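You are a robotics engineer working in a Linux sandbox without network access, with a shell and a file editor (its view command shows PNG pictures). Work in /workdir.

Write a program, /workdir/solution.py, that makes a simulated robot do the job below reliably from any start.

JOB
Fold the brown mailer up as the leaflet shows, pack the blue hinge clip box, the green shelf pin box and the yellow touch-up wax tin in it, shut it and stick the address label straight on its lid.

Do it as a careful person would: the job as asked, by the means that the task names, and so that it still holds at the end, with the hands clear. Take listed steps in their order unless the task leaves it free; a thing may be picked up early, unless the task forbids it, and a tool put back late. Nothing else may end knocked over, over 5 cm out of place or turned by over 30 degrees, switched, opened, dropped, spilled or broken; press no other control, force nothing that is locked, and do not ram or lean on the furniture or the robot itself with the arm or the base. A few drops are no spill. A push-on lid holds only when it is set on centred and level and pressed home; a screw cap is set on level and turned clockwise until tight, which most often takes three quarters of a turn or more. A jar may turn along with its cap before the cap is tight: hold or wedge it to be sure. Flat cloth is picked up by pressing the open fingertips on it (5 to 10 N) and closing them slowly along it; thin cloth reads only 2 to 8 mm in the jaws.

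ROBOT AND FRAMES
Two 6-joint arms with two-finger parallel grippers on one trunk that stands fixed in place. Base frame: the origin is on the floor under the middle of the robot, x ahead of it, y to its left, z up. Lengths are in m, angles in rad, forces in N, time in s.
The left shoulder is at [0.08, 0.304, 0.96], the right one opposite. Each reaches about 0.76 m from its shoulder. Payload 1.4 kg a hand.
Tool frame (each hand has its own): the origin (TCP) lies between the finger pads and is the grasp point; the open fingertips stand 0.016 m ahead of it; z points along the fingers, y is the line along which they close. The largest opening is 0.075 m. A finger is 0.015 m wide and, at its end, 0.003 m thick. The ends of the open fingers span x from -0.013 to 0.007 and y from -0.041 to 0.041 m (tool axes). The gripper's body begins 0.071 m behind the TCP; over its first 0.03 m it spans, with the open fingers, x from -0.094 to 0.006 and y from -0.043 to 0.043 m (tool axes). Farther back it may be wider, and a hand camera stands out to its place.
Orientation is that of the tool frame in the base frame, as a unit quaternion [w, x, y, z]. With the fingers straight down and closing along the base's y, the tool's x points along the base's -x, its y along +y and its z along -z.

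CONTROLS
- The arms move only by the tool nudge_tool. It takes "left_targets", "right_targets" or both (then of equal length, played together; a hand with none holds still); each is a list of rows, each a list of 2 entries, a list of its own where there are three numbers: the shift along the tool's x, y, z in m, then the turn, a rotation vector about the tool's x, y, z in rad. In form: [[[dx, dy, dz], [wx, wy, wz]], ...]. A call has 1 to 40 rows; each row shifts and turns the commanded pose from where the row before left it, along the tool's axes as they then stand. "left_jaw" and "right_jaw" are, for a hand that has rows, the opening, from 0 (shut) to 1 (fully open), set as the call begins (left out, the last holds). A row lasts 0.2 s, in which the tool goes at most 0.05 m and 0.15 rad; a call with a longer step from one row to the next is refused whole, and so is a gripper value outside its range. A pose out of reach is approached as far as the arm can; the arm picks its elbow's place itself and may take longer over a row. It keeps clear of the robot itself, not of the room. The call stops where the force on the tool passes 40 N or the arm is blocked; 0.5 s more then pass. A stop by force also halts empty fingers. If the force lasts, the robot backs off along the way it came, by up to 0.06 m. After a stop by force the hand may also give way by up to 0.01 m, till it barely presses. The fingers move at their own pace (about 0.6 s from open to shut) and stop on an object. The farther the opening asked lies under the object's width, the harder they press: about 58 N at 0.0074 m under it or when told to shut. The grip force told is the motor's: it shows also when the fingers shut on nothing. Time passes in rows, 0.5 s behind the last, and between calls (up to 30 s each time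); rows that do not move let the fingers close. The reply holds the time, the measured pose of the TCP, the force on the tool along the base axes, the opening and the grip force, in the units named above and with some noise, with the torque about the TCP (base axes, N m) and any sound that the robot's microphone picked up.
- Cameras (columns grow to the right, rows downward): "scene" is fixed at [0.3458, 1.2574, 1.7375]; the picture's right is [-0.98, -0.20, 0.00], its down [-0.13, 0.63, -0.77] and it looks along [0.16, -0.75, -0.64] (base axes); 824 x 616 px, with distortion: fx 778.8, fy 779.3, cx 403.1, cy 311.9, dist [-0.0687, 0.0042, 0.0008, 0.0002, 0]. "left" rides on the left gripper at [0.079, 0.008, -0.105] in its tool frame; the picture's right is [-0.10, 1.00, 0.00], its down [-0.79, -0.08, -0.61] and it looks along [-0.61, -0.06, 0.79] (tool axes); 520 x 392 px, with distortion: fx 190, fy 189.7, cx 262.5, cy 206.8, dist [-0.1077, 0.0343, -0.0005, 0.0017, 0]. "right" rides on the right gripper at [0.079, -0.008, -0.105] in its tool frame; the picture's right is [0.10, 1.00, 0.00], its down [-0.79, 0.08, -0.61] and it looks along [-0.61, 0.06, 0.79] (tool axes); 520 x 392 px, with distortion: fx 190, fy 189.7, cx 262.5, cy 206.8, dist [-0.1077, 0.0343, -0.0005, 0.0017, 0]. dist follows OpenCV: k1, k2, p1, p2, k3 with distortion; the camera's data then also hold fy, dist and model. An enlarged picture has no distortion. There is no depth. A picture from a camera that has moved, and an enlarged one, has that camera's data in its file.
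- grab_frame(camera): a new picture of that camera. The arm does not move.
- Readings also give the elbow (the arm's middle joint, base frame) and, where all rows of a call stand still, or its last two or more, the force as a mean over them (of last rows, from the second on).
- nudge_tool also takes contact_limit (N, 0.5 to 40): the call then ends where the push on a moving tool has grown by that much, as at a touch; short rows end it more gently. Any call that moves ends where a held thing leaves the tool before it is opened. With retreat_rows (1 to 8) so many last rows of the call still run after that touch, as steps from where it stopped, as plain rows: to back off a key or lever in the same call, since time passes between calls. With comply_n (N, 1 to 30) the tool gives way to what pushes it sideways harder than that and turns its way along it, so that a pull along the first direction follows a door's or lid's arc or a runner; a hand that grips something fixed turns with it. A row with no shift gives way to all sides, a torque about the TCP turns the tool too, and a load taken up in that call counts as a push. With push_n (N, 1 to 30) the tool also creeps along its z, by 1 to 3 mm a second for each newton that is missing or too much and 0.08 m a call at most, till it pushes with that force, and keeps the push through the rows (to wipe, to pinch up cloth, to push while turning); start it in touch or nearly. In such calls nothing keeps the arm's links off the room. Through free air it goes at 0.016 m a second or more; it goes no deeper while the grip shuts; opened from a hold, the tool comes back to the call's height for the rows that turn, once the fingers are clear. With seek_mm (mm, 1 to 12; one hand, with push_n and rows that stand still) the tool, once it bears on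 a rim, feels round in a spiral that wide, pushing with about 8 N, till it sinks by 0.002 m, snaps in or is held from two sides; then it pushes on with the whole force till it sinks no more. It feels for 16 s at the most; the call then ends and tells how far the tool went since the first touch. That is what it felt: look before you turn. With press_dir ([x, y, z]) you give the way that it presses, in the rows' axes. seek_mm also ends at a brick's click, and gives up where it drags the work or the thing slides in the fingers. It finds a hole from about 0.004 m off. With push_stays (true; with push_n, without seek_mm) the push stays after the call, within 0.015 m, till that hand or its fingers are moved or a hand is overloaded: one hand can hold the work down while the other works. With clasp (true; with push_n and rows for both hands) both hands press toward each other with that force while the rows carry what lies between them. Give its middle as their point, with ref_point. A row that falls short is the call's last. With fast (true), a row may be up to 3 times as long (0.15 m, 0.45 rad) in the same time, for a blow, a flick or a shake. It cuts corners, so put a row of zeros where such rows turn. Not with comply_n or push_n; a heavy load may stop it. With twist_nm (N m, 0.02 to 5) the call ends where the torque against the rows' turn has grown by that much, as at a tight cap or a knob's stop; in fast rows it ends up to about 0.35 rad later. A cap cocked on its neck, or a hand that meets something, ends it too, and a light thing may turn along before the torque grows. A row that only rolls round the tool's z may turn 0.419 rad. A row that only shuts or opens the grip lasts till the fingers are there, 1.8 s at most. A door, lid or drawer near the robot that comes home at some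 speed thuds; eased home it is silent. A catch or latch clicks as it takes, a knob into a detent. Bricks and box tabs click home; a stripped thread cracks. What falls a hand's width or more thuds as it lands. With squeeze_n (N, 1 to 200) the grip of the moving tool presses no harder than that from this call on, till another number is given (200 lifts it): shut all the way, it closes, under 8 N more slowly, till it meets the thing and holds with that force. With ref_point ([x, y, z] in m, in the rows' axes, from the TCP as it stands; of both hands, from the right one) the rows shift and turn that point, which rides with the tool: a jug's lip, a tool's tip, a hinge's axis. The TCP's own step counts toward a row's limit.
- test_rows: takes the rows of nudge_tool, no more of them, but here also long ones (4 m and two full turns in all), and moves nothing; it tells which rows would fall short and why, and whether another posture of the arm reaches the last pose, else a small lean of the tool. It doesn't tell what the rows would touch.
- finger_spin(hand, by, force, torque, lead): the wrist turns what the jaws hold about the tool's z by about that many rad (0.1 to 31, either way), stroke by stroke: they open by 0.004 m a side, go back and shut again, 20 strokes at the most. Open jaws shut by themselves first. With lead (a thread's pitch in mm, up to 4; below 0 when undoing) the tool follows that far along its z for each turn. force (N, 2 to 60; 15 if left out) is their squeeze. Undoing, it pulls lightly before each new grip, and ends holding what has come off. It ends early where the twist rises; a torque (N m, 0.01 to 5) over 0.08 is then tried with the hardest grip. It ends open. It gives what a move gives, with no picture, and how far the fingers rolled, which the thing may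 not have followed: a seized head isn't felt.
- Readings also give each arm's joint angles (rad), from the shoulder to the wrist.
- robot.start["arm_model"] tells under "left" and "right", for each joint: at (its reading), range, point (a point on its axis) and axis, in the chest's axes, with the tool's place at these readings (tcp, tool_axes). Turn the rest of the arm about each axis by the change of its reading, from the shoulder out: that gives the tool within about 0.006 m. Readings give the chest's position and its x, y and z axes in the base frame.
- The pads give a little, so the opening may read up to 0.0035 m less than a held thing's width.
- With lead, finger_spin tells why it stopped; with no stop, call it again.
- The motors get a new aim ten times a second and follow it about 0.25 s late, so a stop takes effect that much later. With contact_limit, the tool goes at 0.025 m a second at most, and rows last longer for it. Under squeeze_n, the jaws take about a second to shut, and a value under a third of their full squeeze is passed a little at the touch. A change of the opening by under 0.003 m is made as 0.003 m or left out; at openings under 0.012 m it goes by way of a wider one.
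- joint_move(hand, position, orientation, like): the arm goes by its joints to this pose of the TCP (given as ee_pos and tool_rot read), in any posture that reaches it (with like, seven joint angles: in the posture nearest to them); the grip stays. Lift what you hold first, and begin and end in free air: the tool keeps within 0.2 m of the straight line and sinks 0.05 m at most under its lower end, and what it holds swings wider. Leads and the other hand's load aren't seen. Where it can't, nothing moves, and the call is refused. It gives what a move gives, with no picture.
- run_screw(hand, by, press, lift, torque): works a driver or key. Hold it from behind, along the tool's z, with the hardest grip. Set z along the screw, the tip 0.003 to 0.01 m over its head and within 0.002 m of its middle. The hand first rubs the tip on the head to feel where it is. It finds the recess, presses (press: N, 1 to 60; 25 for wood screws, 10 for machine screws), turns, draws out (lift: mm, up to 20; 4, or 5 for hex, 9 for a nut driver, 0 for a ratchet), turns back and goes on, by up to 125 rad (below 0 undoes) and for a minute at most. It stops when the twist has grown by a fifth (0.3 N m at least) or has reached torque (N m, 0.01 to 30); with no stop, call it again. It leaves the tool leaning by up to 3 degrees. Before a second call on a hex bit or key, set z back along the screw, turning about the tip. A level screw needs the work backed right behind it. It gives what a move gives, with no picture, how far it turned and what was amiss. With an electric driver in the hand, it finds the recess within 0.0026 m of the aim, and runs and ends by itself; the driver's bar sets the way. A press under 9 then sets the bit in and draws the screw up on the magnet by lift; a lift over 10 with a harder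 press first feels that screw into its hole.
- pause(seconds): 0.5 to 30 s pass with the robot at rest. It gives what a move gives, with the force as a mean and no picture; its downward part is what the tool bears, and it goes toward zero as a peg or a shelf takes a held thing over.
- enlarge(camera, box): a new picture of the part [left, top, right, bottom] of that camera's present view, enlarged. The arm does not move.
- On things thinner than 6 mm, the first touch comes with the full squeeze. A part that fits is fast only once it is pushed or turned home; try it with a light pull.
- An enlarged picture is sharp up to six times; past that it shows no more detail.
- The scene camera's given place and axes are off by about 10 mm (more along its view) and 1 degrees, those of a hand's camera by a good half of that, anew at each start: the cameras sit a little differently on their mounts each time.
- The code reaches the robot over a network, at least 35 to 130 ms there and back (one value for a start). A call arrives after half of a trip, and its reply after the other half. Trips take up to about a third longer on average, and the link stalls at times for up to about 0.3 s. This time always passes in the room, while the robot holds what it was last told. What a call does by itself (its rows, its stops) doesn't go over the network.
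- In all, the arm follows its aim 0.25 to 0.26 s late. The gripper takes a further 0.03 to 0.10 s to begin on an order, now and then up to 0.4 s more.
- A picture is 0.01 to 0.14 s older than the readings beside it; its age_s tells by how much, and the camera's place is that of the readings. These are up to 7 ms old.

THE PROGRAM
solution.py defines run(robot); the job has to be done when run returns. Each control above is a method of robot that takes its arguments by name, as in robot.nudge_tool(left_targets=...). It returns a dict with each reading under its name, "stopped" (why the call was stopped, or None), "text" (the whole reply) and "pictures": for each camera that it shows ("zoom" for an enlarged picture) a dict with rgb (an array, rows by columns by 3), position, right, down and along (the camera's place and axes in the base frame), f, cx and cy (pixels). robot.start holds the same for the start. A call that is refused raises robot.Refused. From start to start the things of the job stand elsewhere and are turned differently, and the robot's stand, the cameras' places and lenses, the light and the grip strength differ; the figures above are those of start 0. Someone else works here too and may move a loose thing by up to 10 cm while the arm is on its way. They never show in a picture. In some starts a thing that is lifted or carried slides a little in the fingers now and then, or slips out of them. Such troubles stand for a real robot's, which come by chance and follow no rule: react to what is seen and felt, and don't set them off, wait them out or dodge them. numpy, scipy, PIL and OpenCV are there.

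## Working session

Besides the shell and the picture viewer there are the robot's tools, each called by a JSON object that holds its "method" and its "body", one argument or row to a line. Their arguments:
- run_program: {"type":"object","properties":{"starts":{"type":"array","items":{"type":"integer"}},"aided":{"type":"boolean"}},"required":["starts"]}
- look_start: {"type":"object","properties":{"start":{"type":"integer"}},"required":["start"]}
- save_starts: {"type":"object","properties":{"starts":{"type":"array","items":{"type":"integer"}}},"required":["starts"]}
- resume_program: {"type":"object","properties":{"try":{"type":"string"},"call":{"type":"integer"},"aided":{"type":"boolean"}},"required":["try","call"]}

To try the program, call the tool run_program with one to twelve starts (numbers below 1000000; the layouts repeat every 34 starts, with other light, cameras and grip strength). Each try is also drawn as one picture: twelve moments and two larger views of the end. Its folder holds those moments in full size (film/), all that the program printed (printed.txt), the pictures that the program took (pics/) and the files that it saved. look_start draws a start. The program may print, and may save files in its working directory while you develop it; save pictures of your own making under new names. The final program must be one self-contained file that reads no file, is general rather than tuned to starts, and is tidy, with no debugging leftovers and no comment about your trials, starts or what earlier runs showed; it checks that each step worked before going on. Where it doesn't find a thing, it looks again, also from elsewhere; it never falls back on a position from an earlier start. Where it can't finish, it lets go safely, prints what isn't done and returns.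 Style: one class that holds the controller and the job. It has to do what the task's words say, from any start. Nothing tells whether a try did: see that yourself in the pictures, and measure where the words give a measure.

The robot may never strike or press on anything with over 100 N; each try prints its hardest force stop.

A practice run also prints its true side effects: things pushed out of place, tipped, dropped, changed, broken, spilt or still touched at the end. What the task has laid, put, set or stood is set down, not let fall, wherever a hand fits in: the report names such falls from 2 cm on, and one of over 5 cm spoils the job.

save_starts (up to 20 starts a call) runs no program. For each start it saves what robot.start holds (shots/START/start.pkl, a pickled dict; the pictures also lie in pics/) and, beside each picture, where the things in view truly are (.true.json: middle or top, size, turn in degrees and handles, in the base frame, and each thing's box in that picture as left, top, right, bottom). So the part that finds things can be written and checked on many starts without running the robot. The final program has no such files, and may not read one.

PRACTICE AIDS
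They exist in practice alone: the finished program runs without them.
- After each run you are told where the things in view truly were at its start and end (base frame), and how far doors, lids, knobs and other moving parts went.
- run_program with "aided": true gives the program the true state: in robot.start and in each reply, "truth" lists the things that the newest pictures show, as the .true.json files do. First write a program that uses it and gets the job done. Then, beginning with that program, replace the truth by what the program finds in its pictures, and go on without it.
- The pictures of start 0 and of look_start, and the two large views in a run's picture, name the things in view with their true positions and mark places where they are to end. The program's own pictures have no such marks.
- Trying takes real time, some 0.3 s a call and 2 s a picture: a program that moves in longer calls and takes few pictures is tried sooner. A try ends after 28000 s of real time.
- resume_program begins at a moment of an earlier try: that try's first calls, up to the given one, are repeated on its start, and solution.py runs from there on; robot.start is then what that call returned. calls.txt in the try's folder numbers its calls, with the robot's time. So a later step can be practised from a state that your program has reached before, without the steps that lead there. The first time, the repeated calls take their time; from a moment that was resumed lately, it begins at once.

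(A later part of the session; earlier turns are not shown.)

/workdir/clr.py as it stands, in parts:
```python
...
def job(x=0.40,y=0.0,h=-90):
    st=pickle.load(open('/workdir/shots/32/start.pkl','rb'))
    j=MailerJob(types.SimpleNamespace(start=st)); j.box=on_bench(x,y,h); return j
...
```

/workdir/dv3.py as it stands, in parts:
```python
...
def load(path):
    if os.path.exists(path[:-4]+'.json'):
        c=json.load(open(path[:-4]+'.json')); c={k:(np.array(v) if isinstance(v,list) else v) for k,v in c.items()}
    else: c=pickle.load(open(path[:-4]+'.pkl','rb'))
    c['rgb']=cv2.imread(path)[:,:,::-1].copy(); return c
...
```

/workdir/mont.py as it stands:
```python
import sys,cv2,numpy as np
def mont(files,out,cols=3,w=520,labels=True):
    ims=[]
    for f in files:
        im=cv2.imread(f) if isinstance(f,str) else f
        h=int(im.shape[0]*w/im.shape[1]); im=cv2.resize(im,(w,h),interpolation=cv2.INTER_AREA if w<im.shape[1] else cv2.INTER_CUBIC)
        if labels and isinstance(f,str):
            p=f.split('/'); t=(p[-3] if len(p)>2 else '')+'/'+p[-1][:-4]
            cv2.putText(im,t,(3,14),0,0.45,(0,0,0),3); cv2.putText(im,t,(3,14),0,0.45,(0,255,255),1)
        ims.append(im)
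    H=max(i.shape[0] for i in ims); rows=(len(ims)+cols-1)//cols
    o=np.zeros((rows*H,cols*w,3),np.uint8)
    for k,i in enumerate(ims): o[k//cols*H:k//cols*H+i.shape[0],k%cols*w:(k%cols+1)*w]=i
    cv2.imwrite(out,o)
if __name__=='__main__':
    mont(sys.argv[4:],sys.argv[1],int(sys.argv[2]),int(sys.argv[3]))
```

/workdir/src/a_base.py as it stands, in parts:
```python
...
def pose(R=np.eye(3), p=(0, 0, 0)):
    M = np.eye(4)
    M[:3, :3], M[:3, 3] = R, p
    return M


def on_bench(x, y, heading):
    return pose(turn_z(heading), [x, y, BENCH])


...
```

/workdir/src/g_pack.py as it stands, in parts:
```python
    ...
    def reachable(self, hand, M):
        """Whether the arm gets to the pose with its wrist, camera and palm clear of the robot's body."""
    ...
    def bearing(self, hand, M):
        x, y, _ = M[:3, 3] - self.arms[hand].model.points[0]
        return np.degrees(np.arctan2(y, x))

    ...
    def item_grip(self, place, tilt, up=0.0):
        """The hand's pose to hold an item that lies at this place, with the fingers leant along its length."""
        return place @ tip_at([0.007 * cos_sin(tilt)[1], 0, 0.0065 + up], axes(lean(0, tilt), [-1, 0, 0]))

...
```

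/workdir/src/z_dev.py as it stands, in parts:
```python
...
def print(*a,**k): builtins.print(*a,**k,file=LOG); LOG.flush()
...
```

{"method": "run_program", "body": {
  "starts": [0,1,2,3,4,5,9,10],
  "aided": true
}}

```text
start 0: the program ran to its end; ended at 53 s after 42 calls; force stops 0; side effects: none; picture: runs/077_start0/film.png
truly, at the start (base frame, m): brown mailer middle [0.454, 0.119, 0.741], turned -80.0 degrees; blue hinge clip box middle [0.438, 0.566, 0.749], turned -50.0 degrees; brown mailer inside top [0.458, 0.12, 0.743], turned -80.0 degrees; green shelf pin box middle [0.557, 0.534, 0.748], turned -115.0 degrees; yellow touch-up wax tin middle [0.669, 0.442, 0.748], turned 1.0 degrees; address label middle [0.419, -0.206, 0.815], turned -62.0 degrees; brown mailer right front ear middle [0.393, -0.013, 0.741], turned to -0.0 degrees (shut 90.0, open 0.0); brown mailer front wall middle [0.371, 0.104, 0.741], turned to 0.0 degrees (shut 90.0, open 0.0); brown mailer left front ear middle [0.35, 0.222, 0.741], turned to -0.0 degrees (shut 90.0, open 0.0); brown mailer left inner wall middle [0.419, 0.309, 0.741], turned to 0.0 degrees (shut 90.0, open 0.0); brown mailer left wall top middle [0.425, 0.278, 0.741], turned to 0.0 degrees (shut 90.0, open 0.0); brown mailer right outer wall middle [0.477, -0.006, 0.741], turned to -0.0 degrees (shut 90.0, open 0.0); brown mailer left outer wall middle [0.431, 0.245, 0.741], turned to -0.0 degrees (shut 90.0, open 0.0); brown mailer right wall top middle [0.483, -0.039, 0.741], turned to 0.0 degrees (shut 90.0, open 0.0); brown mailer right inner wall middle [0.489, -0.071, 0.741], turned to 0.0 degrees (shut 90.0, open 0.0); label feeder middle [0.457, -0.186, 0.777],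 turned -62.0 degrees
truly, at the end (base frame, m): brown mailer middle [0.421, 0.126, 0.742], turned -78.0 degrees; blue hinge clip box middle [0.438, 0.566, 0.749], turned -50.0 degrees; brown mailer inside top [0.425, 0.126, 0.743], turned -78.0 degrees; green shelf pin box middle [0.557, 0.534, 0.748], turned -115.0 degrees; yellow touch-up wax tin middle [0.669, 0.442, 0.748], turned 1.0 degrees; address label middle [0.419, -0.206, 0.815], turned -62.0 degrees; brown mailer right outer wall middle [0.448, 0.0, 0.741], turned to -0.0 degrees (shut 90.0, open 0.0); brown mailer right wall top middle [0.454, -0.032, 0.742], turned to 0.0 degrees (shut 90.0, open 0.0); brown mailer left outer wall middle [0.395, 0.251, 0.741], turned to -0.0 degrees (shut 90.0, open 0.0); brown mailer right front ear middle [0.364, -0.008, 0.742], turned to 0.0 degrees (shut 90.0, open 0.0); brown mailer left wall top middle [0.388, 0.283, 0.741], turned to 0.0 degrees (shut 90.0, open 0.0); brown mailer left front ear middle [0.315, 0.225, 0.742], turned to 0.0 degrees (shut 90.0, open 0.0); brown mailer right inner wall middle [0.461, -0.063, 0.742], turned to -0.0 degrees (shut 90.0, open 0.0); brown mailer left inner wall middle [0.381, 0.315, 0.742], turned to 0.0 degrees (shut 90.0, open 0.0); brown mailer right back ear middle [0.528, 0.026, 0.742], turned to 0.0 degrees (shut 90.0, open 0.0); brown mailer left back ear middle [0.478, 0.26, 0.742], turned to 0.0 degrees (shut 90.0, open 0.0)
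truly, parts that move: brown mailer right front ear turns from 90 (shut) to 0 (open) degrees: -0 at the start, -0 to -0 on the way, 0 at the end; brown mailer front wall turns from 90 (shut) to 0 (open) degrees: 0 at the start, 0 to 0 on the way, 0 at the end; brown mailer left front ear turns from 90 (shut) to 0 (open) degrees: -0 at the start, -0 to -0 on the way, 0 at the end; brown mailer left inner wall turns from 90 (shut) to 0 (open) degrees: 0 at the start, 0 to 0 on the way, 0 at the end; brown mailer left wall top turns from 90 (shut) to 0 (open) degrees: 0 at the start, 0 to 0 on the way, 0 at the end; brown mailer right outer wall turns from 90 (shut) to 0 (open) degrees: -0 at the start, -0 to -0 on the way, -0 at the end; brown mailer left outer wall turns from 90 (shut) to 0 (open) degrees: -0 at the start, -0 to -0 on the way, -0 at the end; brown mailer right wall top turns from 90 (shut) to 0 (open) degrees: 0 at the start, 0 to 0 on the way, 0 at the end
ok 42

start 1: the program ran to its end; ended at 92 s after 73 calls; force stops 0; side effects: none; picture: runs/077_start1/film.png
truly, at the start (base frame, m): brown mailer middle [0.353, 0.119, 0.741], turned -93.0 degrees; blue hinge clip box middle [0.417, 0.512, 0.749], turned -102.0 degrees; brown mailer inside top [0.357, 0.118, 0.743], turned -93.0 degrees; green shelf pin box middle [0.34, 0.408, 0.748], turned 164.0 degrees; yellow touch-up wax tin middle [0.479, 0.364, 0.748], turned 93.0 degrees; address label middle [0.341, -0.273, 0.815], turned -97.0 degrees; brown mailer right front ear middle [0.263, 0.004, 0.741], turned to -0.0 degrees (shut 90.0, open 0.0); brown mailer right outer wall middle [0.346, -0.009, 0.741], turned to -0.0 degrees (shut 90.0, open 0.0);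 brown mailer right wall top middle [0.344, -0.042, 0.741], turned to 0.0 degrees (shut 90.0, open 0.0); brown mailer right inner wall middle [0.342, -0.074, 0.741], turned to 0.0 degrees (shut 90.0, open 0.0); brown mailer left inner wall middle [0.365, 0.311, 0.741], turned to 0.0 degrees (shut 90.0, open 0.0); brown mailer left front ear middle [0.277, 0.243, 0.741], turned to -0.0 degrees (shut 90.0, open 0.0); brown mailer front wall middle [0.269, 0.124, 0.741], turned to 0.0 degrees (shut 90.0, open 0.0); brown mailer left wall top middle [0.363, 0.279, 0.741], turned to 0.0 degrees (shut 90.0, open 0.0); brown mailer left outer wall middle [0.361, 0.246, 0.741], turned to -0.0 degrees (shut 90.0, open 0.0); brown mailer right back ear middle [0.43, -0.005, 0.741], turned to 0.0 degrees (shut 90.0, open 0.0)
truly, at the end (base frame, m): brown mailer middle [0.414, 0.043, 0.742], turned -83.0 degrees; blue hinge clip box middle [0.417, 0.512, 0.749], turned -102.0 degrees; brown mailer inside top [0.418, 0.043, 0.743], turned -83.0 degrees; green shelf pin box middle [0.316, 0.576, 0.748], turned 138.0 degrees; yellow touch-up wax tin middle [0.515, 0.402, 0.748], turned 97.0 degrees; address label middle [0.341, -0.273, 0.815], turned -97.0 degrees; brown mailer right outer wall middle [0.429, -0.084, 0.741], turned to -0.0 degrees (shut 90.0, open 0.0); brown mailer right wall top middle [0.433, -0.117, 0.742], turned to 0.1 degrees (shut 90.0, open 0.0); brown mailer left outer wall middle [0.399, 0.17, 0.742], turned to 0.0 degrees (shut 90.0, open 0.0); brown mailer left wall top middle [0.396, 0.203, 0.742], turned to 0.0 degrees (shut 90.0, open 0.0); brown mailer right front ear middle [0.345, -0.085, 0.742], turned to 0.0 degrees (shut 90.0, open 0.0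); brown mailer left front ear middle [0.317, 0.152, 0.742], turned to 0.0 degrees (shut 90.0, open 0.0); brown mailer right inner wall middle [0.436, -0.149, 0.742], turned to 0.0 degrees (shut 90.0, open 0.0); brown mailer left inner wall middle [0.392, 0.235, 0.742], turned to 0.0 degrees (shut 90.0, open 0.0); brown mailer right back ear middle [0.511, -0.066, 0.742], turned to 0.0 degrees (shut 90.0, open 0.0); brown mailer left back ear middle [0.483, 0.171, 0.742], turned to 0.0 degrees (shut 90.0, open 0.0)
truly, parts that move: brown mailer right front ear turns from 90 (shut) to 0 (open) degrees: -0 at the start, -0 to -0 on the way, 0 at the end; brown mailer right outer wall turns from 90 (shut) to 0 (open) degrees: -0 at the start, -0 to -0 on the way, -0 at the end; brown mailer right wall top turns from 90 (shut) to 0 (open) degrees: 0 at the start, 0 to 0.1 on the way, 0.1 at the end; brown mailer right inner wall turns from 90 (shut) to 0 (open) degrees: 0 at the start, 0 to 0 on the way, 0 at the end; brown mailer left inner wall turns from 90 (shut) to 0 (open) degrees: 0 at the start, 0 to 0 on the way, 0 at the end; brown mailer left front ear turns from 90 (shut) to 0 (open) degrees: -0 at the start, -0 to -0 on the way, 0 at the end; brown mailer front wall turns from 90 (shut) to 0 (open) degrees: 0 at the start, 0 to 0.1 on the way, 0.1 at the end; brown mailer left wall top turns from 90 (shut) to 0 (open) degrees: 0 at the start, 0 to 0 on the way, 0 at the end
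ok 73

start 2: the program ran to its end; ended at 90 s after 70 calls; force stops 0; side effects: sp pins is still touched; picture: runs/077_start2/film.png
truly, at the start (base frame, m): brown mailer middle [0.44, 0.025, 0.741], turned -105.0 degrees; blue hinge clip box middle [0.376, 0.5, 0.749], turned -57.0 degrees; brown mailer inside top [0.444, 0.024, 0.743], turned -105.0 degrees; green shelf pin box middle [0.312, 0.257, 0.748], turned 71.0 degrees; yellow touch-up wax tin middle [0.381, 0.376, 0.748], turned -171.0 degrees; address label middle [0.475, -0.23, 0.815], turned -59.0 degrees; brown mailer left front ear middle [0.391, 0.162, 0.741], turned to -0.0 degrees (shut 90.0, open 0.0); brown mailer left wall top middle [0.482, 0.18, 0.741], turned to 0.0 degrees (shut 90.0, open 0.0); brown mailer left inner wall middle [0.491, 0.211, 0.741], turned to 0.0 degrees (shut 90.0, open 0.0); brown mailer left outer wall middle [0.474, 0.148, 0.741], turned to -0.0 degrees (shut 90.0, open 0.0); brown mailer front wall middle [0.358, 0.047, 0.741], turned to 0.0 degrees (shut 90.0, open 0.0); brown mailer right inner wall middle [0.39, -0.162, 0.741], turned to 0.0 degrees (shut 90.0, open 0.0); label feeder middle [0.512, -0.208, 0.777], turned -59.0 degrees; brown mailer left back ear middle [0.552, 0.118, 0.741], turned to 0.0 degrees (shut 90.0, open 0.0); brown mailer right wall top middle [0.398, -0.131, 0.741], turned to 0.0 degrees (shut 90.0, open 0.0); brown mailer right front ear middle [0.328, -0.069, 0.741], turned to -0.0 degrees (shut 90.0, open 0.0)
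truly, at the end (base frame, m): brown mailer middle [0.44, 0.025, 0.741], turned -105.0 degrees; blue hinge clip box middle [0.446, 0.544, 0.749], turned 32.0 degrees; brown mailer inside top [0.444, 0.024, 0.743], turned -105.0 degrees; green shelf pin box middle [0.313, 0.257, 0.777], turned 71.0 degrees; yellow touch-up wax tin middle [0.507, 0.455, 0.748], turned -164.0 degrees; address label middle [0.475, -0.23, 0.815], turned -59.0 degrees; brown mailer left front ear middle [0.391, 0.162, 0.741], turned to -0.0 degrees (shut 90.0, open 0.0); brown mailer left inner wall middle [0.491, 0.211, 0.741], turned to 0.0 degrees (shut 90.0, open 0.0); brown mailer left wall top middle [0.482, 0.18, 0.741], turned to 0.0 degrees (shut 90.0, open 0.0); brown mailer left outer wall middle [0.474, 0.148, 0.741], turned to -0.0 degrees (shut 90.0, open 0.0); brown mailer front wall middle [0.358, 0.047, 0.741], turned to 0.0 degrees (shut 90.0, open 0.0); label feeder middle [0.512, -0.208, 0.777], turned -59.0 degrees; brown mailer left back ear middle [0.552, 0.118, 0.741], turned to 0.0 degrees (shut 90.0, open 0.0); brown mailer right inner wall middle [0.39, -0.162, 0.741], turned to 0.0 degrees (shut 90.0, open 0.0); brown mailer right wall top middle [0.398, -0.131, 0.741], turned to 0.0 degrees (shut 90.0, open 0.0); brown mailer right front ear middle [0.328, -0.069, 0.741], turned to -0.0 degrees (shut 90.0, open 0.0)
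truly, parts that move: brown mailer left front ear turns from 90 (shut) to 0 (open) degrees: -0 at the start, -0 to -0 on the way, -0 at the end; brown mailer left wall top turns from 90 (shut) to 0 (open) degrees: 0 at the start, 0 to 0 on the way, 0 at the end; brown mailer left inner wall turns from 90 (shut) to 0 (open) degrees: 0 at the start, 0 to 0 on the way, 0 at the end; brown mailer left outer wall turns from 90 (shut) to 0 (open) degrees: -0 at the start, -0 to -0 on the way, -0 at the end; brown mailer front wall turns from 90 (shut) to 0 (open) degrees: 0 at the start, 0 to 0 on the way, 0 at the end; brown mailer right inner wall turns from 90 (shut) to 0 (open) degrees: 0 at the start, 0 to 0 on the way, 0 at the end; brown mailer left back ear turns from 90 (shut) to 0 (open) degrees: 0 at the start, 0 to 0 on the way, 0 at the end; brown mailer right wall top turns from 90 (shut) to 0 (open) degrees: 0 at the start, 0 to 0 on the way, 0 at the end
FAIL 70 Unfinished('there is no room for the green shelf pin box')

start 3: the program ran to its end; ended at 107 s after 82 calls; force stops 0; side effects: none; picture: runs/077_start3/film.png
truly, at the start (base frame, m): brown mailer middle [0.424, 0.002, 0.741], turned -120.0 degrees; blue hinge clip box middle [0.464, 0.3, 0.749], turned -30.0 degrees; brown mailer inside top [0.428, 0.0, 0.743], turned -120.0 degrees; green shelf pin box middle [0.318, 0.218, 0.748], turned -6.0 degrees; yellow touch-up wax tin middle [0.624, 0.415, 0.748], turned -108.0 degrees; address label middle [0.353, -0.305, 0.815], turned -70.0 degrees; brown mailer right outer wall middle [0.36, -0.109, 0.741], turned to -0.0 degrees (shut 90.0, open 0.0); brown mailer right front ear middle [0.292, -0.059, 0.741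], turned to -0.0 degrees (shut 90.0, open 0.0); brown mailer right wall top middle [0.344, -0.137, 0.741], turned to 0.0 degrees (shut 90.0, open 0.0); brown mailer right inner wall middle [0.328, -0.165, 0.741], turned to 0.0 degrees (shut 90.0, open 0.0); brown mailer right back ear middle [0.437, -0.143, 0.741], turned to 0.0 degrees (shut 90.0, open 0.0); brown mailer front wall middle [0.351, 0.045, 0.741], turned to 0.0 degrees (shut 90.0, open 0.0); label feeder middle [0.393, -0.29, 0.777], turned -70.0 degrees; brown mailer back wall middle [0.498, -0.04, 0.741], turned to -0.0 degrees (shut 90.0, open 0.0); brown mailer left front ear middle [0.411, 0.148, 0.741], turned to -0.0 degrees (shut 90.0, open 0.0); brown mailer right lid wing middle [0.517, -0.176, 0.741], turned to 0.0 degrees (shut 90.0, open 0.0)
truly, at the end (base frame, m): brown mailer middle [0.414, 0.03, 0.742], turned -84.0 degrees; blue hinge clip box middle [0.502, 0.439, 0.749], turned 17.0 degrees; brown mailer inside top [0.418, 0.03, 0.743], turned -84.0 degrees; green shelf pin box middle [0.345, 0.444, 0.748], turned 116.0 degrees; yellow touch-up wax tin middle [0.624, 0.415, 0.748], turned -108.0 degrees; address label middle [0.353, -0.305, 0.815], turned -70.0 degrees; brown mailer right outer wall middle [0.427, -0.097, 0.742], turned to -0.0 degrees (shut 90.0, open 0.0); brown mailer right wall top middle [0.43, -0.13, 0.742], turned to 0.2 degrees (shut 90.0, open 0.0); brown mailer left outer wall middle [0.402, 0.157, 0.742], turned to -0.0 degrees (shut 90.0, open 0.0); brown mailer right front ear middle [0.343, -0.097, 0.742], turned to 0.0 degrees (shut 90.0, open 0.0); brown mailer left wall top middle [0.399, 0.19, 0.742], turned to 0.0 degrees (shut 90.0, open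 0.0); brown mailer left front ear middle [0.32, 0.141, 0.742], turned to 0.0 degrees (shut 90.0, open 0.0); brown mailer right inner wall middle [0.433, -0.162, 0.742], turned to 0.0 degrees (shut 90.0, open 0.0); brown mailer left inner wall middle [0.396, 0.222, 0.742], turned to 0.0 degrees (shut 90.0, open 0.0); brown mailer right back ear middle [0.509, -0.081, 0.742], turned to 0.0 degrees (shut 90.0, open 0.0); brown mailer left back ear middle [0.486, 0.157, 0.742], turned to 0.0 degrees (shut 90.0, open 0.0)
truly, parts that move: brown mailer right outer wall turns from 90 (shut) to 0 (open) degrees: -0 at the start, -0 to -0 on the way, -0 at the end; brown mailer right front ear turns from 90 (shut) to 0 (open) degrees: -0 at the start, -0 to -0 on the way, 0 at the end; brown mailer right wall top turns from 90 (shut) to 0 (open) degrees: 0 at the start, 0 to 0.2 on the way, 0.2 at the end; brown mailer right inner wall turns from 90 (shut) to 0 (open) degrees: 0 at the start, 0 to 0 on the way, 0 at the end; brown mailer right back ear turns from 90 (shut) to 0 (open) degrees: 0 at the start, 0 to 0 on the way, 0 at the end; brown mailer front wall turns from 90 (shut) to 0 (open) degrees: 0 at the start, 0 to 0.1 on the way, 0.1 at the end; brown mailer back wall turns from 90 (shut) to 0 (open) degrees: -0 at the start, -0 to -0 on the way, 0 at the end; brown mailer left front ear turns from 90 (shut) to 0 (open) degrees: -0 at the start, -0 to -0 on the way, 0 at the end
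ok 82

start 4: the program ran to its end; ended at 60 s after 47 calls; force stops 0; side effects: none; picture: runs/077_start4/film.png
truly, at the start (base frame, m): brown mailer middle [0.456, 0.028, 0.741], turned -124.0 degrees; blue hinge clip box middle [0.387, 0.346, 0.749], turned -17.0 degrees; brown mailer inside top [0.459, 0.026, 0.743], turned -124.0 degrees; green shelf pin box middle [0.557, 0.414, 0.748], turned 2.0 degrees; yellow touch-up wax tin middle [0.681, 0.241, 0.748], turned 37.0 degrees; address label middle [0.463, -0.364, 0.815], turned -104.0 degrees; brown mailer front wall middle [0.385, 0.075, 0.741], turned to 0.0 degrees (shut 90.0, open 0.0); brown mailer left front ear middle [0.452, 0.174, 0.741], turned to -0.0 degrees (shut 90.0, open 0.0); label feeder middle [0.505, -0.375, 0.777], turned -104.0 degrees; brown mailer right front ear middle [0.32, -0.025, 0.741], turned to -0.0 degrees (shut 90.0, open 0.0); brown mailer left outer wall middle [0.527, 0.135, 0.741], turned to -0.0 degrees (shut 90.0, open 0.0); brown mailer left wall top middle [0.545, 0.162, 0.741], turned to 0.0 degrees (shut 90.0, open 0.0); brown mailer right outer wall middle [0.385, -0.078, 0.741], turned to -0.0 degrees (shut 90.0, open 0.0); brown mailer left inner wall middle [0.563, 0.189, 0.741], turned to 0.0 degrees (shut 90.0, open 0.0); brown mailer right wall top middle [0.366, -0.106, 0.741], turned to 0.0 degrees (shut 90.0, open 0.0); brown mailer right inner wall middle [0.348, -0.133, 0.741], turned to 0.0 degrees (shut 90.0, open 0.0)
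truly, at the end (base frame, m): brown mailer middle [0.418, -0.033, 0.742], turned -90.0 degrees; blue hinge clip box middle [0.387, 0.346, 0.749], turned -17.0 degrees; brown mailer inside top [0.422, -0.033, 0.743], turned -90.0 degrees; green shelf pin box middle [0.557, 0.414, 0.748], turned 2.0 degrees; yellow touch-up wax tin middle [0.681, 0.241, 0.748], turned 37.0 degrees; address label middle [0.463, -0.364, 0.815], turned -104.0 degrees; brown mailer left outer wall middle [0.418, 0.095, 0.741], turned to -0.0 degrees (shut 90.0, open 0.0); brown mailer left wall top middle [0.418, 0.128, 0.742], turned to 0.0 degrees (shut 90.0, open 0.0); brown mailer right outer wall middle [0.417, -0.161, 0.741], turned to -0.0 degrees (shut 90.0, open 0.0); brown mailer left front ear middle [0.335, 0.086, 0.742], turned to 0.0 degrees (shut 90.0, open 0.0); brown mailer right wall top middle [0.417, -0.194, 0.742], turned to 0.1 degrees (shut 90.0, open 0.0); brown mailer right front ear middle [0.333, -0.152, 0.742], turned to 0.0 degrees (shut 90.0, open 0.0); brown mailer left inner wall middle [0.419, 0.16, 0.742], turned to 0.0 degrees (shut 90.0, open 0.0); brown mailer right inner wall middle [0.417, -0.226, 0.742], turned to 0.0 degrees (shut 90.0, open 0.0); brown mailer left back ear middle [0.502, 0.086, 0.742], turned to 0.0 degrees (shut 90.0, open 0.0); brown mailer right back ear middle [0.501, -0.153, 0.742], turned to 0.0 degrees (shut 90.0, open 0.0)
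truly, parts that move: brown mailer front wall turns from 90 (shut) to 0 (open) degrees: 0 at the start, 0 to 0 on the way, -0 at the end; brown mailer left front ear turns from 90 (shut) to 0 (open) degrees: -0 at the start, -0 to -0 on the way, 0 at the end; brown mailer right front ear turns from 90 (shut) to 0 (open) degrees: -0 at the start, -0 to -0 on the way, 0 at the end; brown mailer left outer wall turns from 90 (shut) to 0 (open) degrees: -0 at the start, -0 to -0 on the way, -0 at the end; brown mailer left wall top turns from 90 (shut) to 0 (open) degrees: 0 at the start, 0 to 0 on the way, 0 at the end; brown mailer right outer wall turns from 90 (shut) to 0 (open) degrees: -0 at the start, -0 to -0 on the way, -0 at the end; brown mailer left inner wall turns from 90 (shut) to 0 (open) degrees: 0 at the start, 0 to 0 on the way, 0 at the end; brown mailer right wall top turns from 90 (shut) to 0 (open) degrees: 0 at the start, 0 to 0.1 on the way, 0.1 at the end
ok 47

start 5: the program ran to its end; ended at 76 s after 62 calls; force stops 0; side effects: none; picture: runs/077_start5/film.png
truly, at the start (base frame, m): brown mailer middle [0.487, -0.029, 0.741], turned -89.0 degrees; blue hinge clip box middle [0.533, 0.279, 0.749], turned 75.0 degrees; brown mailer inside top [0.491, -0.029, 0.743], turned -89.0 degrees; green shelf pin box middle [0.56, 0.418, 0.748], turned 2.0 degrees; yellow touch-up wax tin middle [0.678, 0.25, 0.748], turned -14.0 degrees; address label middle [0.65, -0.299, 0.815], turned -87.0 degrees; brown mailer right inner wall middle [0.49, -0.222, 0.741], turned to 0.0 degrees (shut 90.0, open 0.0); brown mailer right front ear middle [0.405, -0.15, 0.741], turned to -0.0 degrees (shut 90.0, open 0.0);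 brown mailer right wall top middle [0.49, -0.19, 0.741], turned to 0.0 degrees (shut 90.0, open 0.0); brown mailer right outer wall middle [0.489, -0.157, 0.741], turned to -0.0 degrees (shut 90.0, open 0.0)
truly, at the end (base frame, m): brown mailer middle [0.448, -0.018, 0.741], turned -87.0 degrees; blue hinge clip box middle [0.433, 0.369, 0.749], turned 11.0 degrees; brown mailer inside top [0.452, -0.018, 0.743], turned -87.0 degrees; green shelf pin box middle [0.56, 0.418, 0.748], turned 2.0 degrees; yellow touch-up wax tin middle [0.678, 0.25, 0.748], turned -14.0 degrees; address label middle [0.65, -0.299, 0.815], turned -87.0 degrees; brown mailer right outer wall middle [0.454, -0.146, 0.742], turned to 0.0 degrees (shut 90.0, open 0.0); brown mailer left outer wall middle [0.442, 0.11, 0.741], turned to -0.0 degrees (shut 90.0, open 0.0); brown mailer right wall top middle [0.455, -0.179, 0.742], turned to 0.0 degrees (shut 90.0, open 0.0); brown mailer left wall top middle [0.44, 0.142, 0.742], turned to 0.0 degrees (shut 90.0, open 0.0); brown mailer right front ear middle [0.37, -0.142, 0.742], turned to 0.0 degrees (shut 90.0, open 0.0); brown mailer left front ear middle [0.358, 0.097, 0.742], turned to 0.0 degrees (shut 90.0, open 0.0); brown mailer right inner wall middle [0.457, -0.211, 0.742], turned to 0.0 degrees (shut 90.0, open 0.0); brown mailer left inner wall middle [0.439, 0.175, 0.742], turned to 0.0 degrees (shut 90.0, open 0.0); brown mailer right back ear middle [0.537, -0.134, 0.742], turned to 0.0 degrees (shut 90.0, open 0.0); brown mailer left back ear middle [0.526, 0.105, 0.742], turned to 0.0 degrees (shut 90.0, open 0.0)
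truly, parts that move: brown mailer right inner wall turns from 90 (shut) to 0 (open) degrees: 0 at the start, 0 to 0 on the way, 0 at the end; brown mailer right front ear turns from 90 (shut) to 0 (open) degrees: -0 at the start, -0 to -0 on the way, 0 at the end; brown mailer right wall top turns from 90 (shut) to 0 (open) degrees: 0 at the start, 0 to 0 on the way, 0 at the end; brown mailer right outer wall turns from 90 (shut) to 0 (open) degrees: -0 at the start, -0 to -0 on the way, 0 at the end; brown mailer left inner wall turns from 90 (shut) to 0 (open) degrees: 0 at the start, 0 to 0 on the way, 0 at the end; brown mailer left wall top turns from 90 (shut) to 0 (open) degrees: 0 at the start, 0 to 0 on the way, 0 at the end; brown mailer left outer wall turns from 90 (shut) to 0 (open) degrees: -0 at the start, -0 to -0 on the way, -0 at the end; brown mailer left front ear turns from 90 (shut) to 0 (open) degrees: -0 at the start, -0 to -0 on the way, 0 at the end
ok 62

start 9: the program ran to its end; ended at 70 s after 54 calls; force stops 0; side effects: sp pins is still touched; picture: runs/077_start9/film.png
truly, at the start (base frame, m): brown mailer middle [0.447, 0.055, 0.741], turned 44.0 degrees; blue hinge clip box middle [0.353, 0.416, 0.749], turned -25.0 degrees; brown mailer inside top [0.445, 0.057, 0.743], turned 44.0 degrees; green shelf pin box middle [0.508, 0.307, 0.748], turned -73.0 degrees; yellow touch-up wax tin middle [0.391, 0.588, 0.748], turned -90.0 degrees; address label middle [0.508, -0.137, 0.815], turned -121.0 degrees; brown mailer tuck flap middle [0.274, 0.232, 0.741], turned to -0.0 degrees (shut 90.0, open 0.0); brown mailer lid middle [0.33, 0.175, 0.741], turned to -0.0 degrees (shut 90.0, open 0.0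); brown mailer right lid wing middle [0.407, 0.251, 0.741], turned to 0.0 degrees (shut 90.0, open 0.0); brown mailer left lid wing middle [0.252, 0.1, 0.741], turned to 0.0 degrees (shut 90.0, open 0.0); brown mailer back wall middle [0.388, 0.115, 0.741], turned to -0.0 degrees (shut 90.0, open 0.0); brown mailer right back ear middle [0.474, 0.198, 0.741], turned to 0.0 degrees (shut 90.0, open 0.0); brown mailer left back ear middle [0.304, 0.031, 0.741], turned to 0.0 degrees (shut 90.0, open 0.0); brown mailer left inner wall middle [0.309, -0.08, 0.741], turned to 0.0 degrees (shut 90.0, open 0.0); label feeder middle [0.545, -0.159, 0.777], turned -121.0 degrees; brown mailer left front ear middle [0.42, -0.089, 0.741], turned to -0.0 degrees (shut 90.0, open 0.0)
truly, at the end (base frame, m): brown mailer middle [0.447, 0.055, 0.741], turned 44.0 degrees; blue hinge clip box middle [0.493, 0.554, 0.749], turned 30.0 degrees; brown mailer inside top [0.445, 0.057, 0.743], turned 44.0 degrees; green shelf pin box middle [0.509, 0.306, 0.776], turned -73.0 degrees; yellow touch-up wax tin middle [0.391, 0.588, 0.748], turned -90.0 degrees; address label middle [0.508, -0.137, 0.815], turned -121.0 degrees; brown mailer right lid wing middle [0.407, 0.251, 0.741], turned to 0.0 degrees (shut 90.0, open 0.0); brown mailer right back ear middle [0.474, 0.198, 0.741], turned to 0.0 degrees (shut 90.0, open 0.0); brown mailer right inner wall middle [0.586, 0.189, 0.741], turned to 0.0 degrees (shut 90.0, open 0.0); brown mailer right wall top middle [0.562, 0.167, 0.741], turned to 0.0 degrees (shut 90.0, open 0.0); brown mailer right outer wall middle [0.539, 0.144, 0.741], turned to -0.0 degrees (shut 90.0, open 0.0); brown mailer lid middle [0.33, 0.175, 0.741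], turned to -0.0 degrees (shut 90.0, open 0.0); brown mailer back wall middle [0.388, 0.115, 0.741], turned to -0.0 degrees (shut 90.0, open 0.0); brown mailer tuck flap middle [0.274, 0.232, 0.741], turned to -0.0 degrees (shut 90.0, open 0.0); brown mailer right front ear middle [0.591, 0.078, 0.741], turned to -0.0 degrees (shut 90.0, open 0.0); label feeder middle [0.545, -0.159, 0.777], turned -121.0 degrees
truly, parts that move: brown mailer tuck flap turns from 90 (shut) to 0 (open) degrees: -0 at the start, -0 to -0 on the way, -0 at the end; brown mailer lid turns from 90 (shut) to 0 (open) degrees: -0 at the start, -0 to -0 on the way, -0 at the end; brown mailer right lid wing turns from 90 (shut) to 0 (open) degrees: 0 at the start, 0 to 0 on the way, 0 at the end; brown mailer left lid wing turns from 90 (shut) to 0 (open) degrees: 0 at the start, 0 to 0 on the way, 0 at the end; brown mailer back wall turns from 90 (shut) to 0 (open) degrees: -0 at the start, -0 to -0 on the way, -0 at the end; brown mailer right back ear turns from 90 (shut) to 0 (open) degrees: 0 at the start, 0 to 0 on the way, 0 at the end; brown mailer left back ear turns from 90 (shut) to 0 (open) degrees: 0 at the start, 0 to 0 on the way, 0 at the end; brown mailer left inner wall turns from 90 (shut) to 0 (open) degrees: 0 at the start, 0 to 0 on the way, 0 at the end
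FAIL 54 Unfinished('there is no room for the green shelf pin box')

start 10: the program ran to its end; ended at 78 s after 65 calls; force stops 0; side effects: sp pins is still touched; picture: runs/077_start10/film.png
truly, at the start (base frame, m): brown mailer middle [0.47, 0.067, 0.741], turned 32.0 degrees; blue hinge clip box middle [0.416, 0.519, 0.749], turned 111.0 degrees; brown mailer inside top [0.468, 0.07, 0.743], turned 32.0 degrees; green shelf pin box middle [0.579, 0.287, 0.748], turned 16.0 degrees; yellow touch-up wax tin middle [0.539, 0.435, 0.748], turned -160.0 degrees; address label middle [0.398, -0.235, 0.815], turned -90.0 degrees; brown mailer left inner wall middle [0.307, -0.036, 0.741], turned to 0.0 degrees (shut 90.0, open 0.0); brown mailer tuck flap middle [0.337, 0.277, 0.741], turned to -0.0 degrees (shut 90.0, open 0.0); brown mailer left wall top middle [0.334, -0.019, 0.741], turned to 0.0 degrees (shut 90.0, open 0.0); brown mailer left outer wall middle [0.362, -0.002, 0.741], turned to -0.0 degrees (shut 90.0, open 0.0); brown mailer lid middle [0.38, 0.209, 0.741], turned to -0.0 degrees (shut 90.0, open 0.0); brown mailer left lid wing middle [0.288, 0.152, 0.741], turned to 0.0 degrees (shut 90.0, open 0.0); brown mailer left back ear middle [0.324, 0.074, 0.741], turned to 0.0 degrees (shut 90.0, open 0.0); brown mailer left front ear middle [0.414, -0.068, 0.741], turned to -0.0 degrees (shut 90.0, open 0.0); brown mailer back wall middle [0.424, 0.139, 0.741], turned to -0.0 degrees (shut 90.0, open 0.0); brown mailer right lid wing middle [0.471, 0.268, 0.741], turned to 0.0 degrees (shut 90.0, open 0.0)
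truly, at the end (base frame, m): brown mailer middle [0.47, 0.067, 0.741], turned 32.0 degrees; blue hinge clip box middle [0.416, 0.519, 0.749], turned 111.0 degrees; brown mailer inside top [0.468, 0.07, 0.743], turned 32.0 degrees; green shelf pin box middle [0.577, 0.288, 0.773], turned 17.0 degrees; yellow touch-up wax tin middle [0.525, 0.515, 0.748], turned -156.0 degrees; address label middle [0.398, -0.235, 0.815], turned -90.0 degrees; brown mailer right back ear middle [0.526, 0.202, 0.741], turned to 0.0 degrees (shut 90.0, open 0.0); brown mailer right lid wing middle [0.471, 0.268, 0.741], turned to 0.0 degrees (shut 90.0, open 0.0); brown mailer right inner wall middle [0.633, 0.17, 0.741], turned to 0.0 degrees (shut 90.0, open 0.0); brown mailer right wall top middle [0.606, 0.153, 0.741], turned to 0.0 degrees (shut 90.0, open 0.0); brown mailer right outer wall middle [0.578, 0.136, 0.741], turned to -0.0 degrees (shut 90.0, open 0.0); brown mailer lid middle [0.38, 0.209, 0.741], turned to -0.0 degrees (shut 90.0, open 0.0); brown mailer back wall middle [0.424, 0.139, 0.741], turned to -0.0 degrees (shut 90.0, open 0.0); leaflet middle [0.729, 0.46, 0.873], turned -90.0 degrees; brown mailer right front ear middle [0.616, 0.06, 0.741], turned to -0.0 degrees (shut 90.0, open 0.0); brown mailer tuck flap middle [0.337, 0.277, 0.741], turned to -0.0 degrees (shut 90.0, open 0.0)
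truly, parts that move: brown mailer left inner wall turns from 90 (shut) to 0 (open) degrees: 0 at the start, 0 to 0 on the way, 0 at the end; brown mailer tuck flap turns from 90 (shut) to 0 (open) degrees: -0 at the start, -0 to -0 on the way, -0 at the end; brown mailer left wall top turns from 90 (shut) to 0 (open) degrees: 0 at the start, 0 to 0 on the way, 0 at the end; brown mailer left outer wall turns from 90 (shut) to 0 (open) degrees: -0 at the start, -0 to -0 on the way, -0 at the end; brown mailer lid turns from 90 (shut) to 0 (open) degrees: -0 at the start, -0 to -0 on the way, -0 at the end; brown mailer left lid wing turns from 90 (shut) to 0 (open) degrees: 0 at the start, 0 to 0 on the way, 0 at the end; brown mailer left back ear turns from 90 (shut) to 0 (open) degrees: 0 at the start, 0 to 0 on the way, 0 at the end; brown mailer left front ear turns from 90 (shut) to 0 (open) degrees: -0 at the start, -0 to -0 on the way, -0 at the end
FAIL 65 Unfinished('there is no room for the green shelf pin box')
```

```bash
cd /workdir; for i in 2 9; do grep -v "off \[" runs/077_start$i/log.txt | cut -c1-150 | head -32; done; python3 - <<'E'
import cv2,numpy as np,sys
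sys.path.insert(0,'/workdir')
from mont import mont
import glob,os
ims=[]
for i in (0,1,3,4,5):
    w=cv2.imread(f'/workdir/runs/077_start{i}/wood.png')[::-1,::-1]; ims.append(cv2.resize(w,None,fx=3,fy=3,interpolation=0))
mont(ims,'/tmp/m.png',3,405)
E
```

```text
 23 cal [1.7 1.8 1.9 1.8 1.6 1.7 1.7 1.9 3.1 1.9 2.1 2.4 1.7 2.1]   dbox[0 1 -0]
 25 label 0.97 [477 -229 815] -59   dbox[0 1 -0]
29 blue true [376 500 749] -57 tilt0 err [-5 3] 0 inbox [-442 -185 9] 48 
29 green true [312 257 748] 71 tilt0 err [3 -2] -89 inbox [-191 -184 8] -4 
29 yellow true [381 376 748] -171 tilt0 err [2 1] 26 inbox [-324 -148 8] -66 
 29 plan [439 26 -105] [415 90 -79] [420 250 -84] [440 50 -88]   dbox[0 1 -0]
31 blue true [376 500 749] -57 tilt0 err [-5 -1] 0 inbox [-442 -185 9] 48 
33 blue true [376 500 749] -57 tilt0 err [-4 -3] 0 inbox [-442 -185 9] 48 
 36 around l tip[-436 -184 9] err[2 -1 -1] F[-0 -0 1]  dbox[0 1 -0]
 37 width 0.0512 l tip[-435 -184 6] err[4 -2 -4] F[-0 -1 2]  dbox[0 1 -0]
43 blue true [446 544 749] 32 tilt0 err [-5 1] 0 inbox [-503 -129 9] -43 
46 yellow true [381 376 748] -171 tilt0 err [-4 -0] -6 inbox [-324 -148 8] -66 
48 yellow true [381 376 748] -171 tilt0 err [-4 -0] 20 inbox [-324 -148 8] -66 
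 52 around l tip[-325 -147 8] err[-2 -2 -1] F[0 0 0]  dbox[0 1 -0]
 53 width 0.0469 l tip[-325 -148 6] err[-1 -3 -3] F[1 -1 3]  dbox[0 1 -0]
59 yellow true [507 455 748] -164 tilt0 err [-4 4] -21 inbox [-433 -47 8] -59 
62 green true [312 257 748] 71 tilt0 err [-4 -1] -89 inbox [-191 -184 8] -4 
64 green true [312 257 748] 71 tilt0 err [-4 -1] -90 inbox [-191 -184 8] -4 
 68 around l tip[-188 -185 7] err[0 -1 -2] F[-0 -0 1]  dbox[0 1 -0]
 69 width 0.0629 l tip[-188 -185 7] err[0 -1 -2] F[-0 -0 1]  dbox[0 1 -0]
Traceback (most recent call last):
  File "solution.py", line 1885, in attempt
    try: f()
         ~^^
  File "solution.py", line 1911, in f
    d.calibrate(); d.log('cal '+fm(d.misfit,1)); d.make_room(); d.checkpoint('room')
                                                 ~~~~~~~~~~~^^
  File "solution.py", line 1790, in make_room
    self.set_aside(max(blocking, key=lambda item: self.places[item.name][1, 3]))
    ~~~~~~~~~~~~~~^^^^^^^^^^^^^^^^^^^^^^^^^^^^^^^^^^^^^^^^^^^^^^^^^^^^^^^^^^^^^^
  File "solution.py", line 1658, in set_aside
    place = self.free_place(item, tilt)
29 blue true [353 416 749] -25 tilt0 err [13 -5] -0 inbox [183 325 9] -69 
29 green true [508 307 748] -73 tilt0 err [9 -4] -90 inbox [219 139 8] 63 
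29 yellow true [391 588 748] -90 tilt0 err [21 -5] -86 inbox [330 422 8] 46 
 29 plan [452 45 43] [415 130 43] [415 130 -77] [415 130 -77] [420 280 -83] [440 80 -88]   dbox[3 11 1]
31 blue true [353 416 749] -25 tilt0 err [17 -7] -2 inbox [183 325 9] -69 
33 blue true [353 416 749] -25 tilt0 err [16 -7] -2 inbox [183 325 9] -69 
 38 around l tip[187 321 7] err[-2 1 -2] F[-0 0 1]  dbox[3 11 1]
 39 width 0.051 l tip[187 321 7] err[-2 1 -3] F[-0 1 2]  dbox[3 11 1]
45 blue true [493 554 749] 30 tilt0 err [21 -7] -1 inbox [380 327 9] -14 
48 green true [508 307 748] -73 tilt0 err [14 -11] 89 inbox [219 139 8] 63 
50 green true [508 307 748] -73 tilt0 err [14 -12] 88 inbox [219 139 8] 63 
 52 around l tip[223 135 7] err[-1 1 -0] F[1 -0 -2]  dbox[3 11 1]
 53 width 0.0628 l tip[221 135 6] err[-2 0 -2] F[0 0 0]  dbox[3 11 1]
Traceback (most recent call last):
  File "solution.py", line 1885, in attempt
    try: f()
         ~^^
  File "solution.py", line 1911, in f
    d.calibrate(); d.log('cal '+fm(d.misfit,1)); d.make_room(); d.checkpoint('room')
                                                 ~~~~~~~~~~~^^
  File "solution.py", line 1790, in make_room
    self.set_aside(max(blocking, key=lambda item: self.places[item.name][1, 3]))
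    ~~~~~~~~~~~~~~^^^^^^^^^^^^^^^^^^^^^^^^^^^^^^^^^^^^^^^^^^^^^^^^^^^^^^^^^^^^^^
  File "solution.py", line 1658, in set_aside
    place = self.free_place(item, tilt)
  File "solution.py", line 1652, in free_place
    raise Unfinished(f'there is no room for the {item.name}')
<run_path>.Unfinished: there is no room for the green shelf pin box
```

View /tmp/m.png

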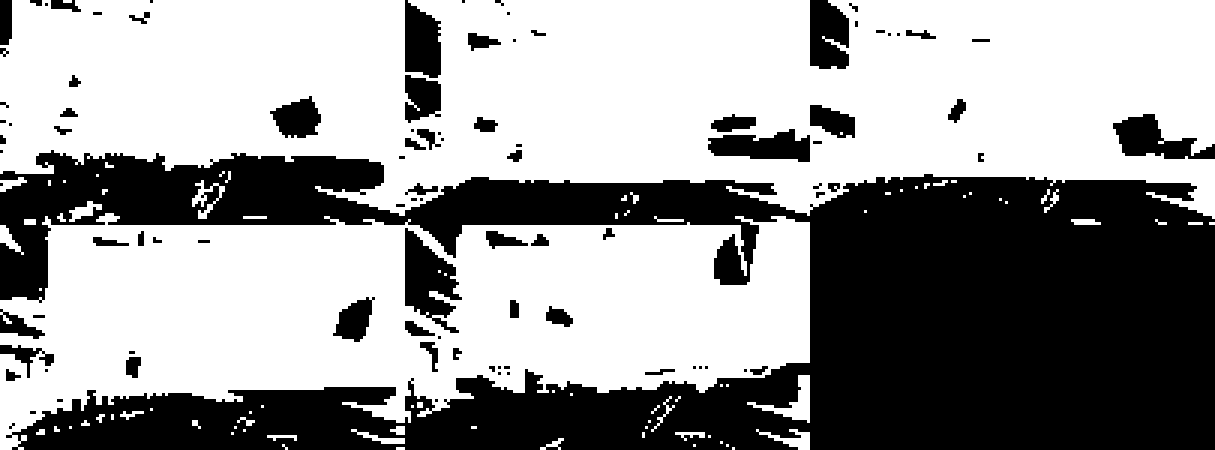

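```bash
cd /workdir; cat > /tmp/t.py <<'E'
exec(open('/workdir/clr.py').read().split("if __name__")[0])
j=job()
for t in (0,12,15,25,35,45):
    print(t,[''.join('#' if all(j.reachable('left',j.item_grip(on_bench(x,y,j.bearing('left',pose(p=[x,y,0]))),t,up)) for up in (0,0.06)) else '.' for x in np.arange(0.28,0.72,0.04)) for y in (0.3,0.4,0.5,0.6,0.7)])
import json
for i in (2,9,10):
  for n in sorted(glob.glob(f'/workdir/runs/077_start{i}/p*_left.pkl'))[-1:]:
    d=pickle.load(open(n,'rb')); print(i,np.degrees(np.arccos(-(d['prior'][:3,:3]@np.array([0,-0.61,0.79]))[2])))
E
python3 /tmp/t.py; cat t8.py | head -30
```

```text
0 ['#######....', '######.....', '######.....', '####.......', '#..........']
12 ['.#######...', '.#######...', '#######....', '######.....', '###........']
15 ['.#######...', '.#######...', '#######....', '######.....', '####.......']
25 ['..#######..', '.########..', '.########..', '#######....', '#####......']
35 ['..#########', '..########.', '.#########.', '#########..', '#######....']
45 ['..#########', '..#########', '.##########', '##########.', '########...']
2 12.823769261447168
9 25.43396838077624
10 45.252909183429644
exec(open('/workdir/dry.py').read())
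D=Dry(0.442,-0.024,-91); m=D.arms['left'].model
for tilt,h,x in ((18,0,-0.055),(35,90,0.03)):
    M=D.item_grip(D.box@pose(turn_z(h),[x,0,CARD]),tilt,0.04); q,e=solve_joints(m,M,m.at); F,J,P=forward(m,q)
    print(fm(np.degrees(q)),[fm(apply(inverse(D.box),p)*1e3) for p in P[2:]],[fm(D.box[:3,:3].T@a,2) for a in J[3:].T[3:]]); print([fm(apply(inverse(M),p)*1e3) for p in P[3:]])
st=pickle.load(open('shots/0/start.pkl','rb')); v=make_view(st['pictures']['scene']); im=v.rgb[:,:,::-1].copy(); S=3; im=cv2.resize(im,None,fx=S,fy=S,interpolation=cv2.INTER_CUBIC)
for h in HANDS:
    m=arm_model(st['arm_model'][h],np.array(st['chest position'])); F,J,P=forward(m,np.array(st[h+'_joint angles'])[JOINTS])
    for i in (3,4,5):
        a,b=project(v,[P[i]-0.05*J[3:,i],P[i]+0.05*J[3:,i]])*S; cv2.line(im,tuple(np.int32(a)),tuple(np.int32(b)),[(0,0,255),(0,255,0),(255,0,0)][i-3],2); cv2.circle(im,tuple(np.int32(b)),5,(0,255,255),-1)
cv2.imwrite('v/a.png',im[30*S:400*S,480*S:800*S])
```

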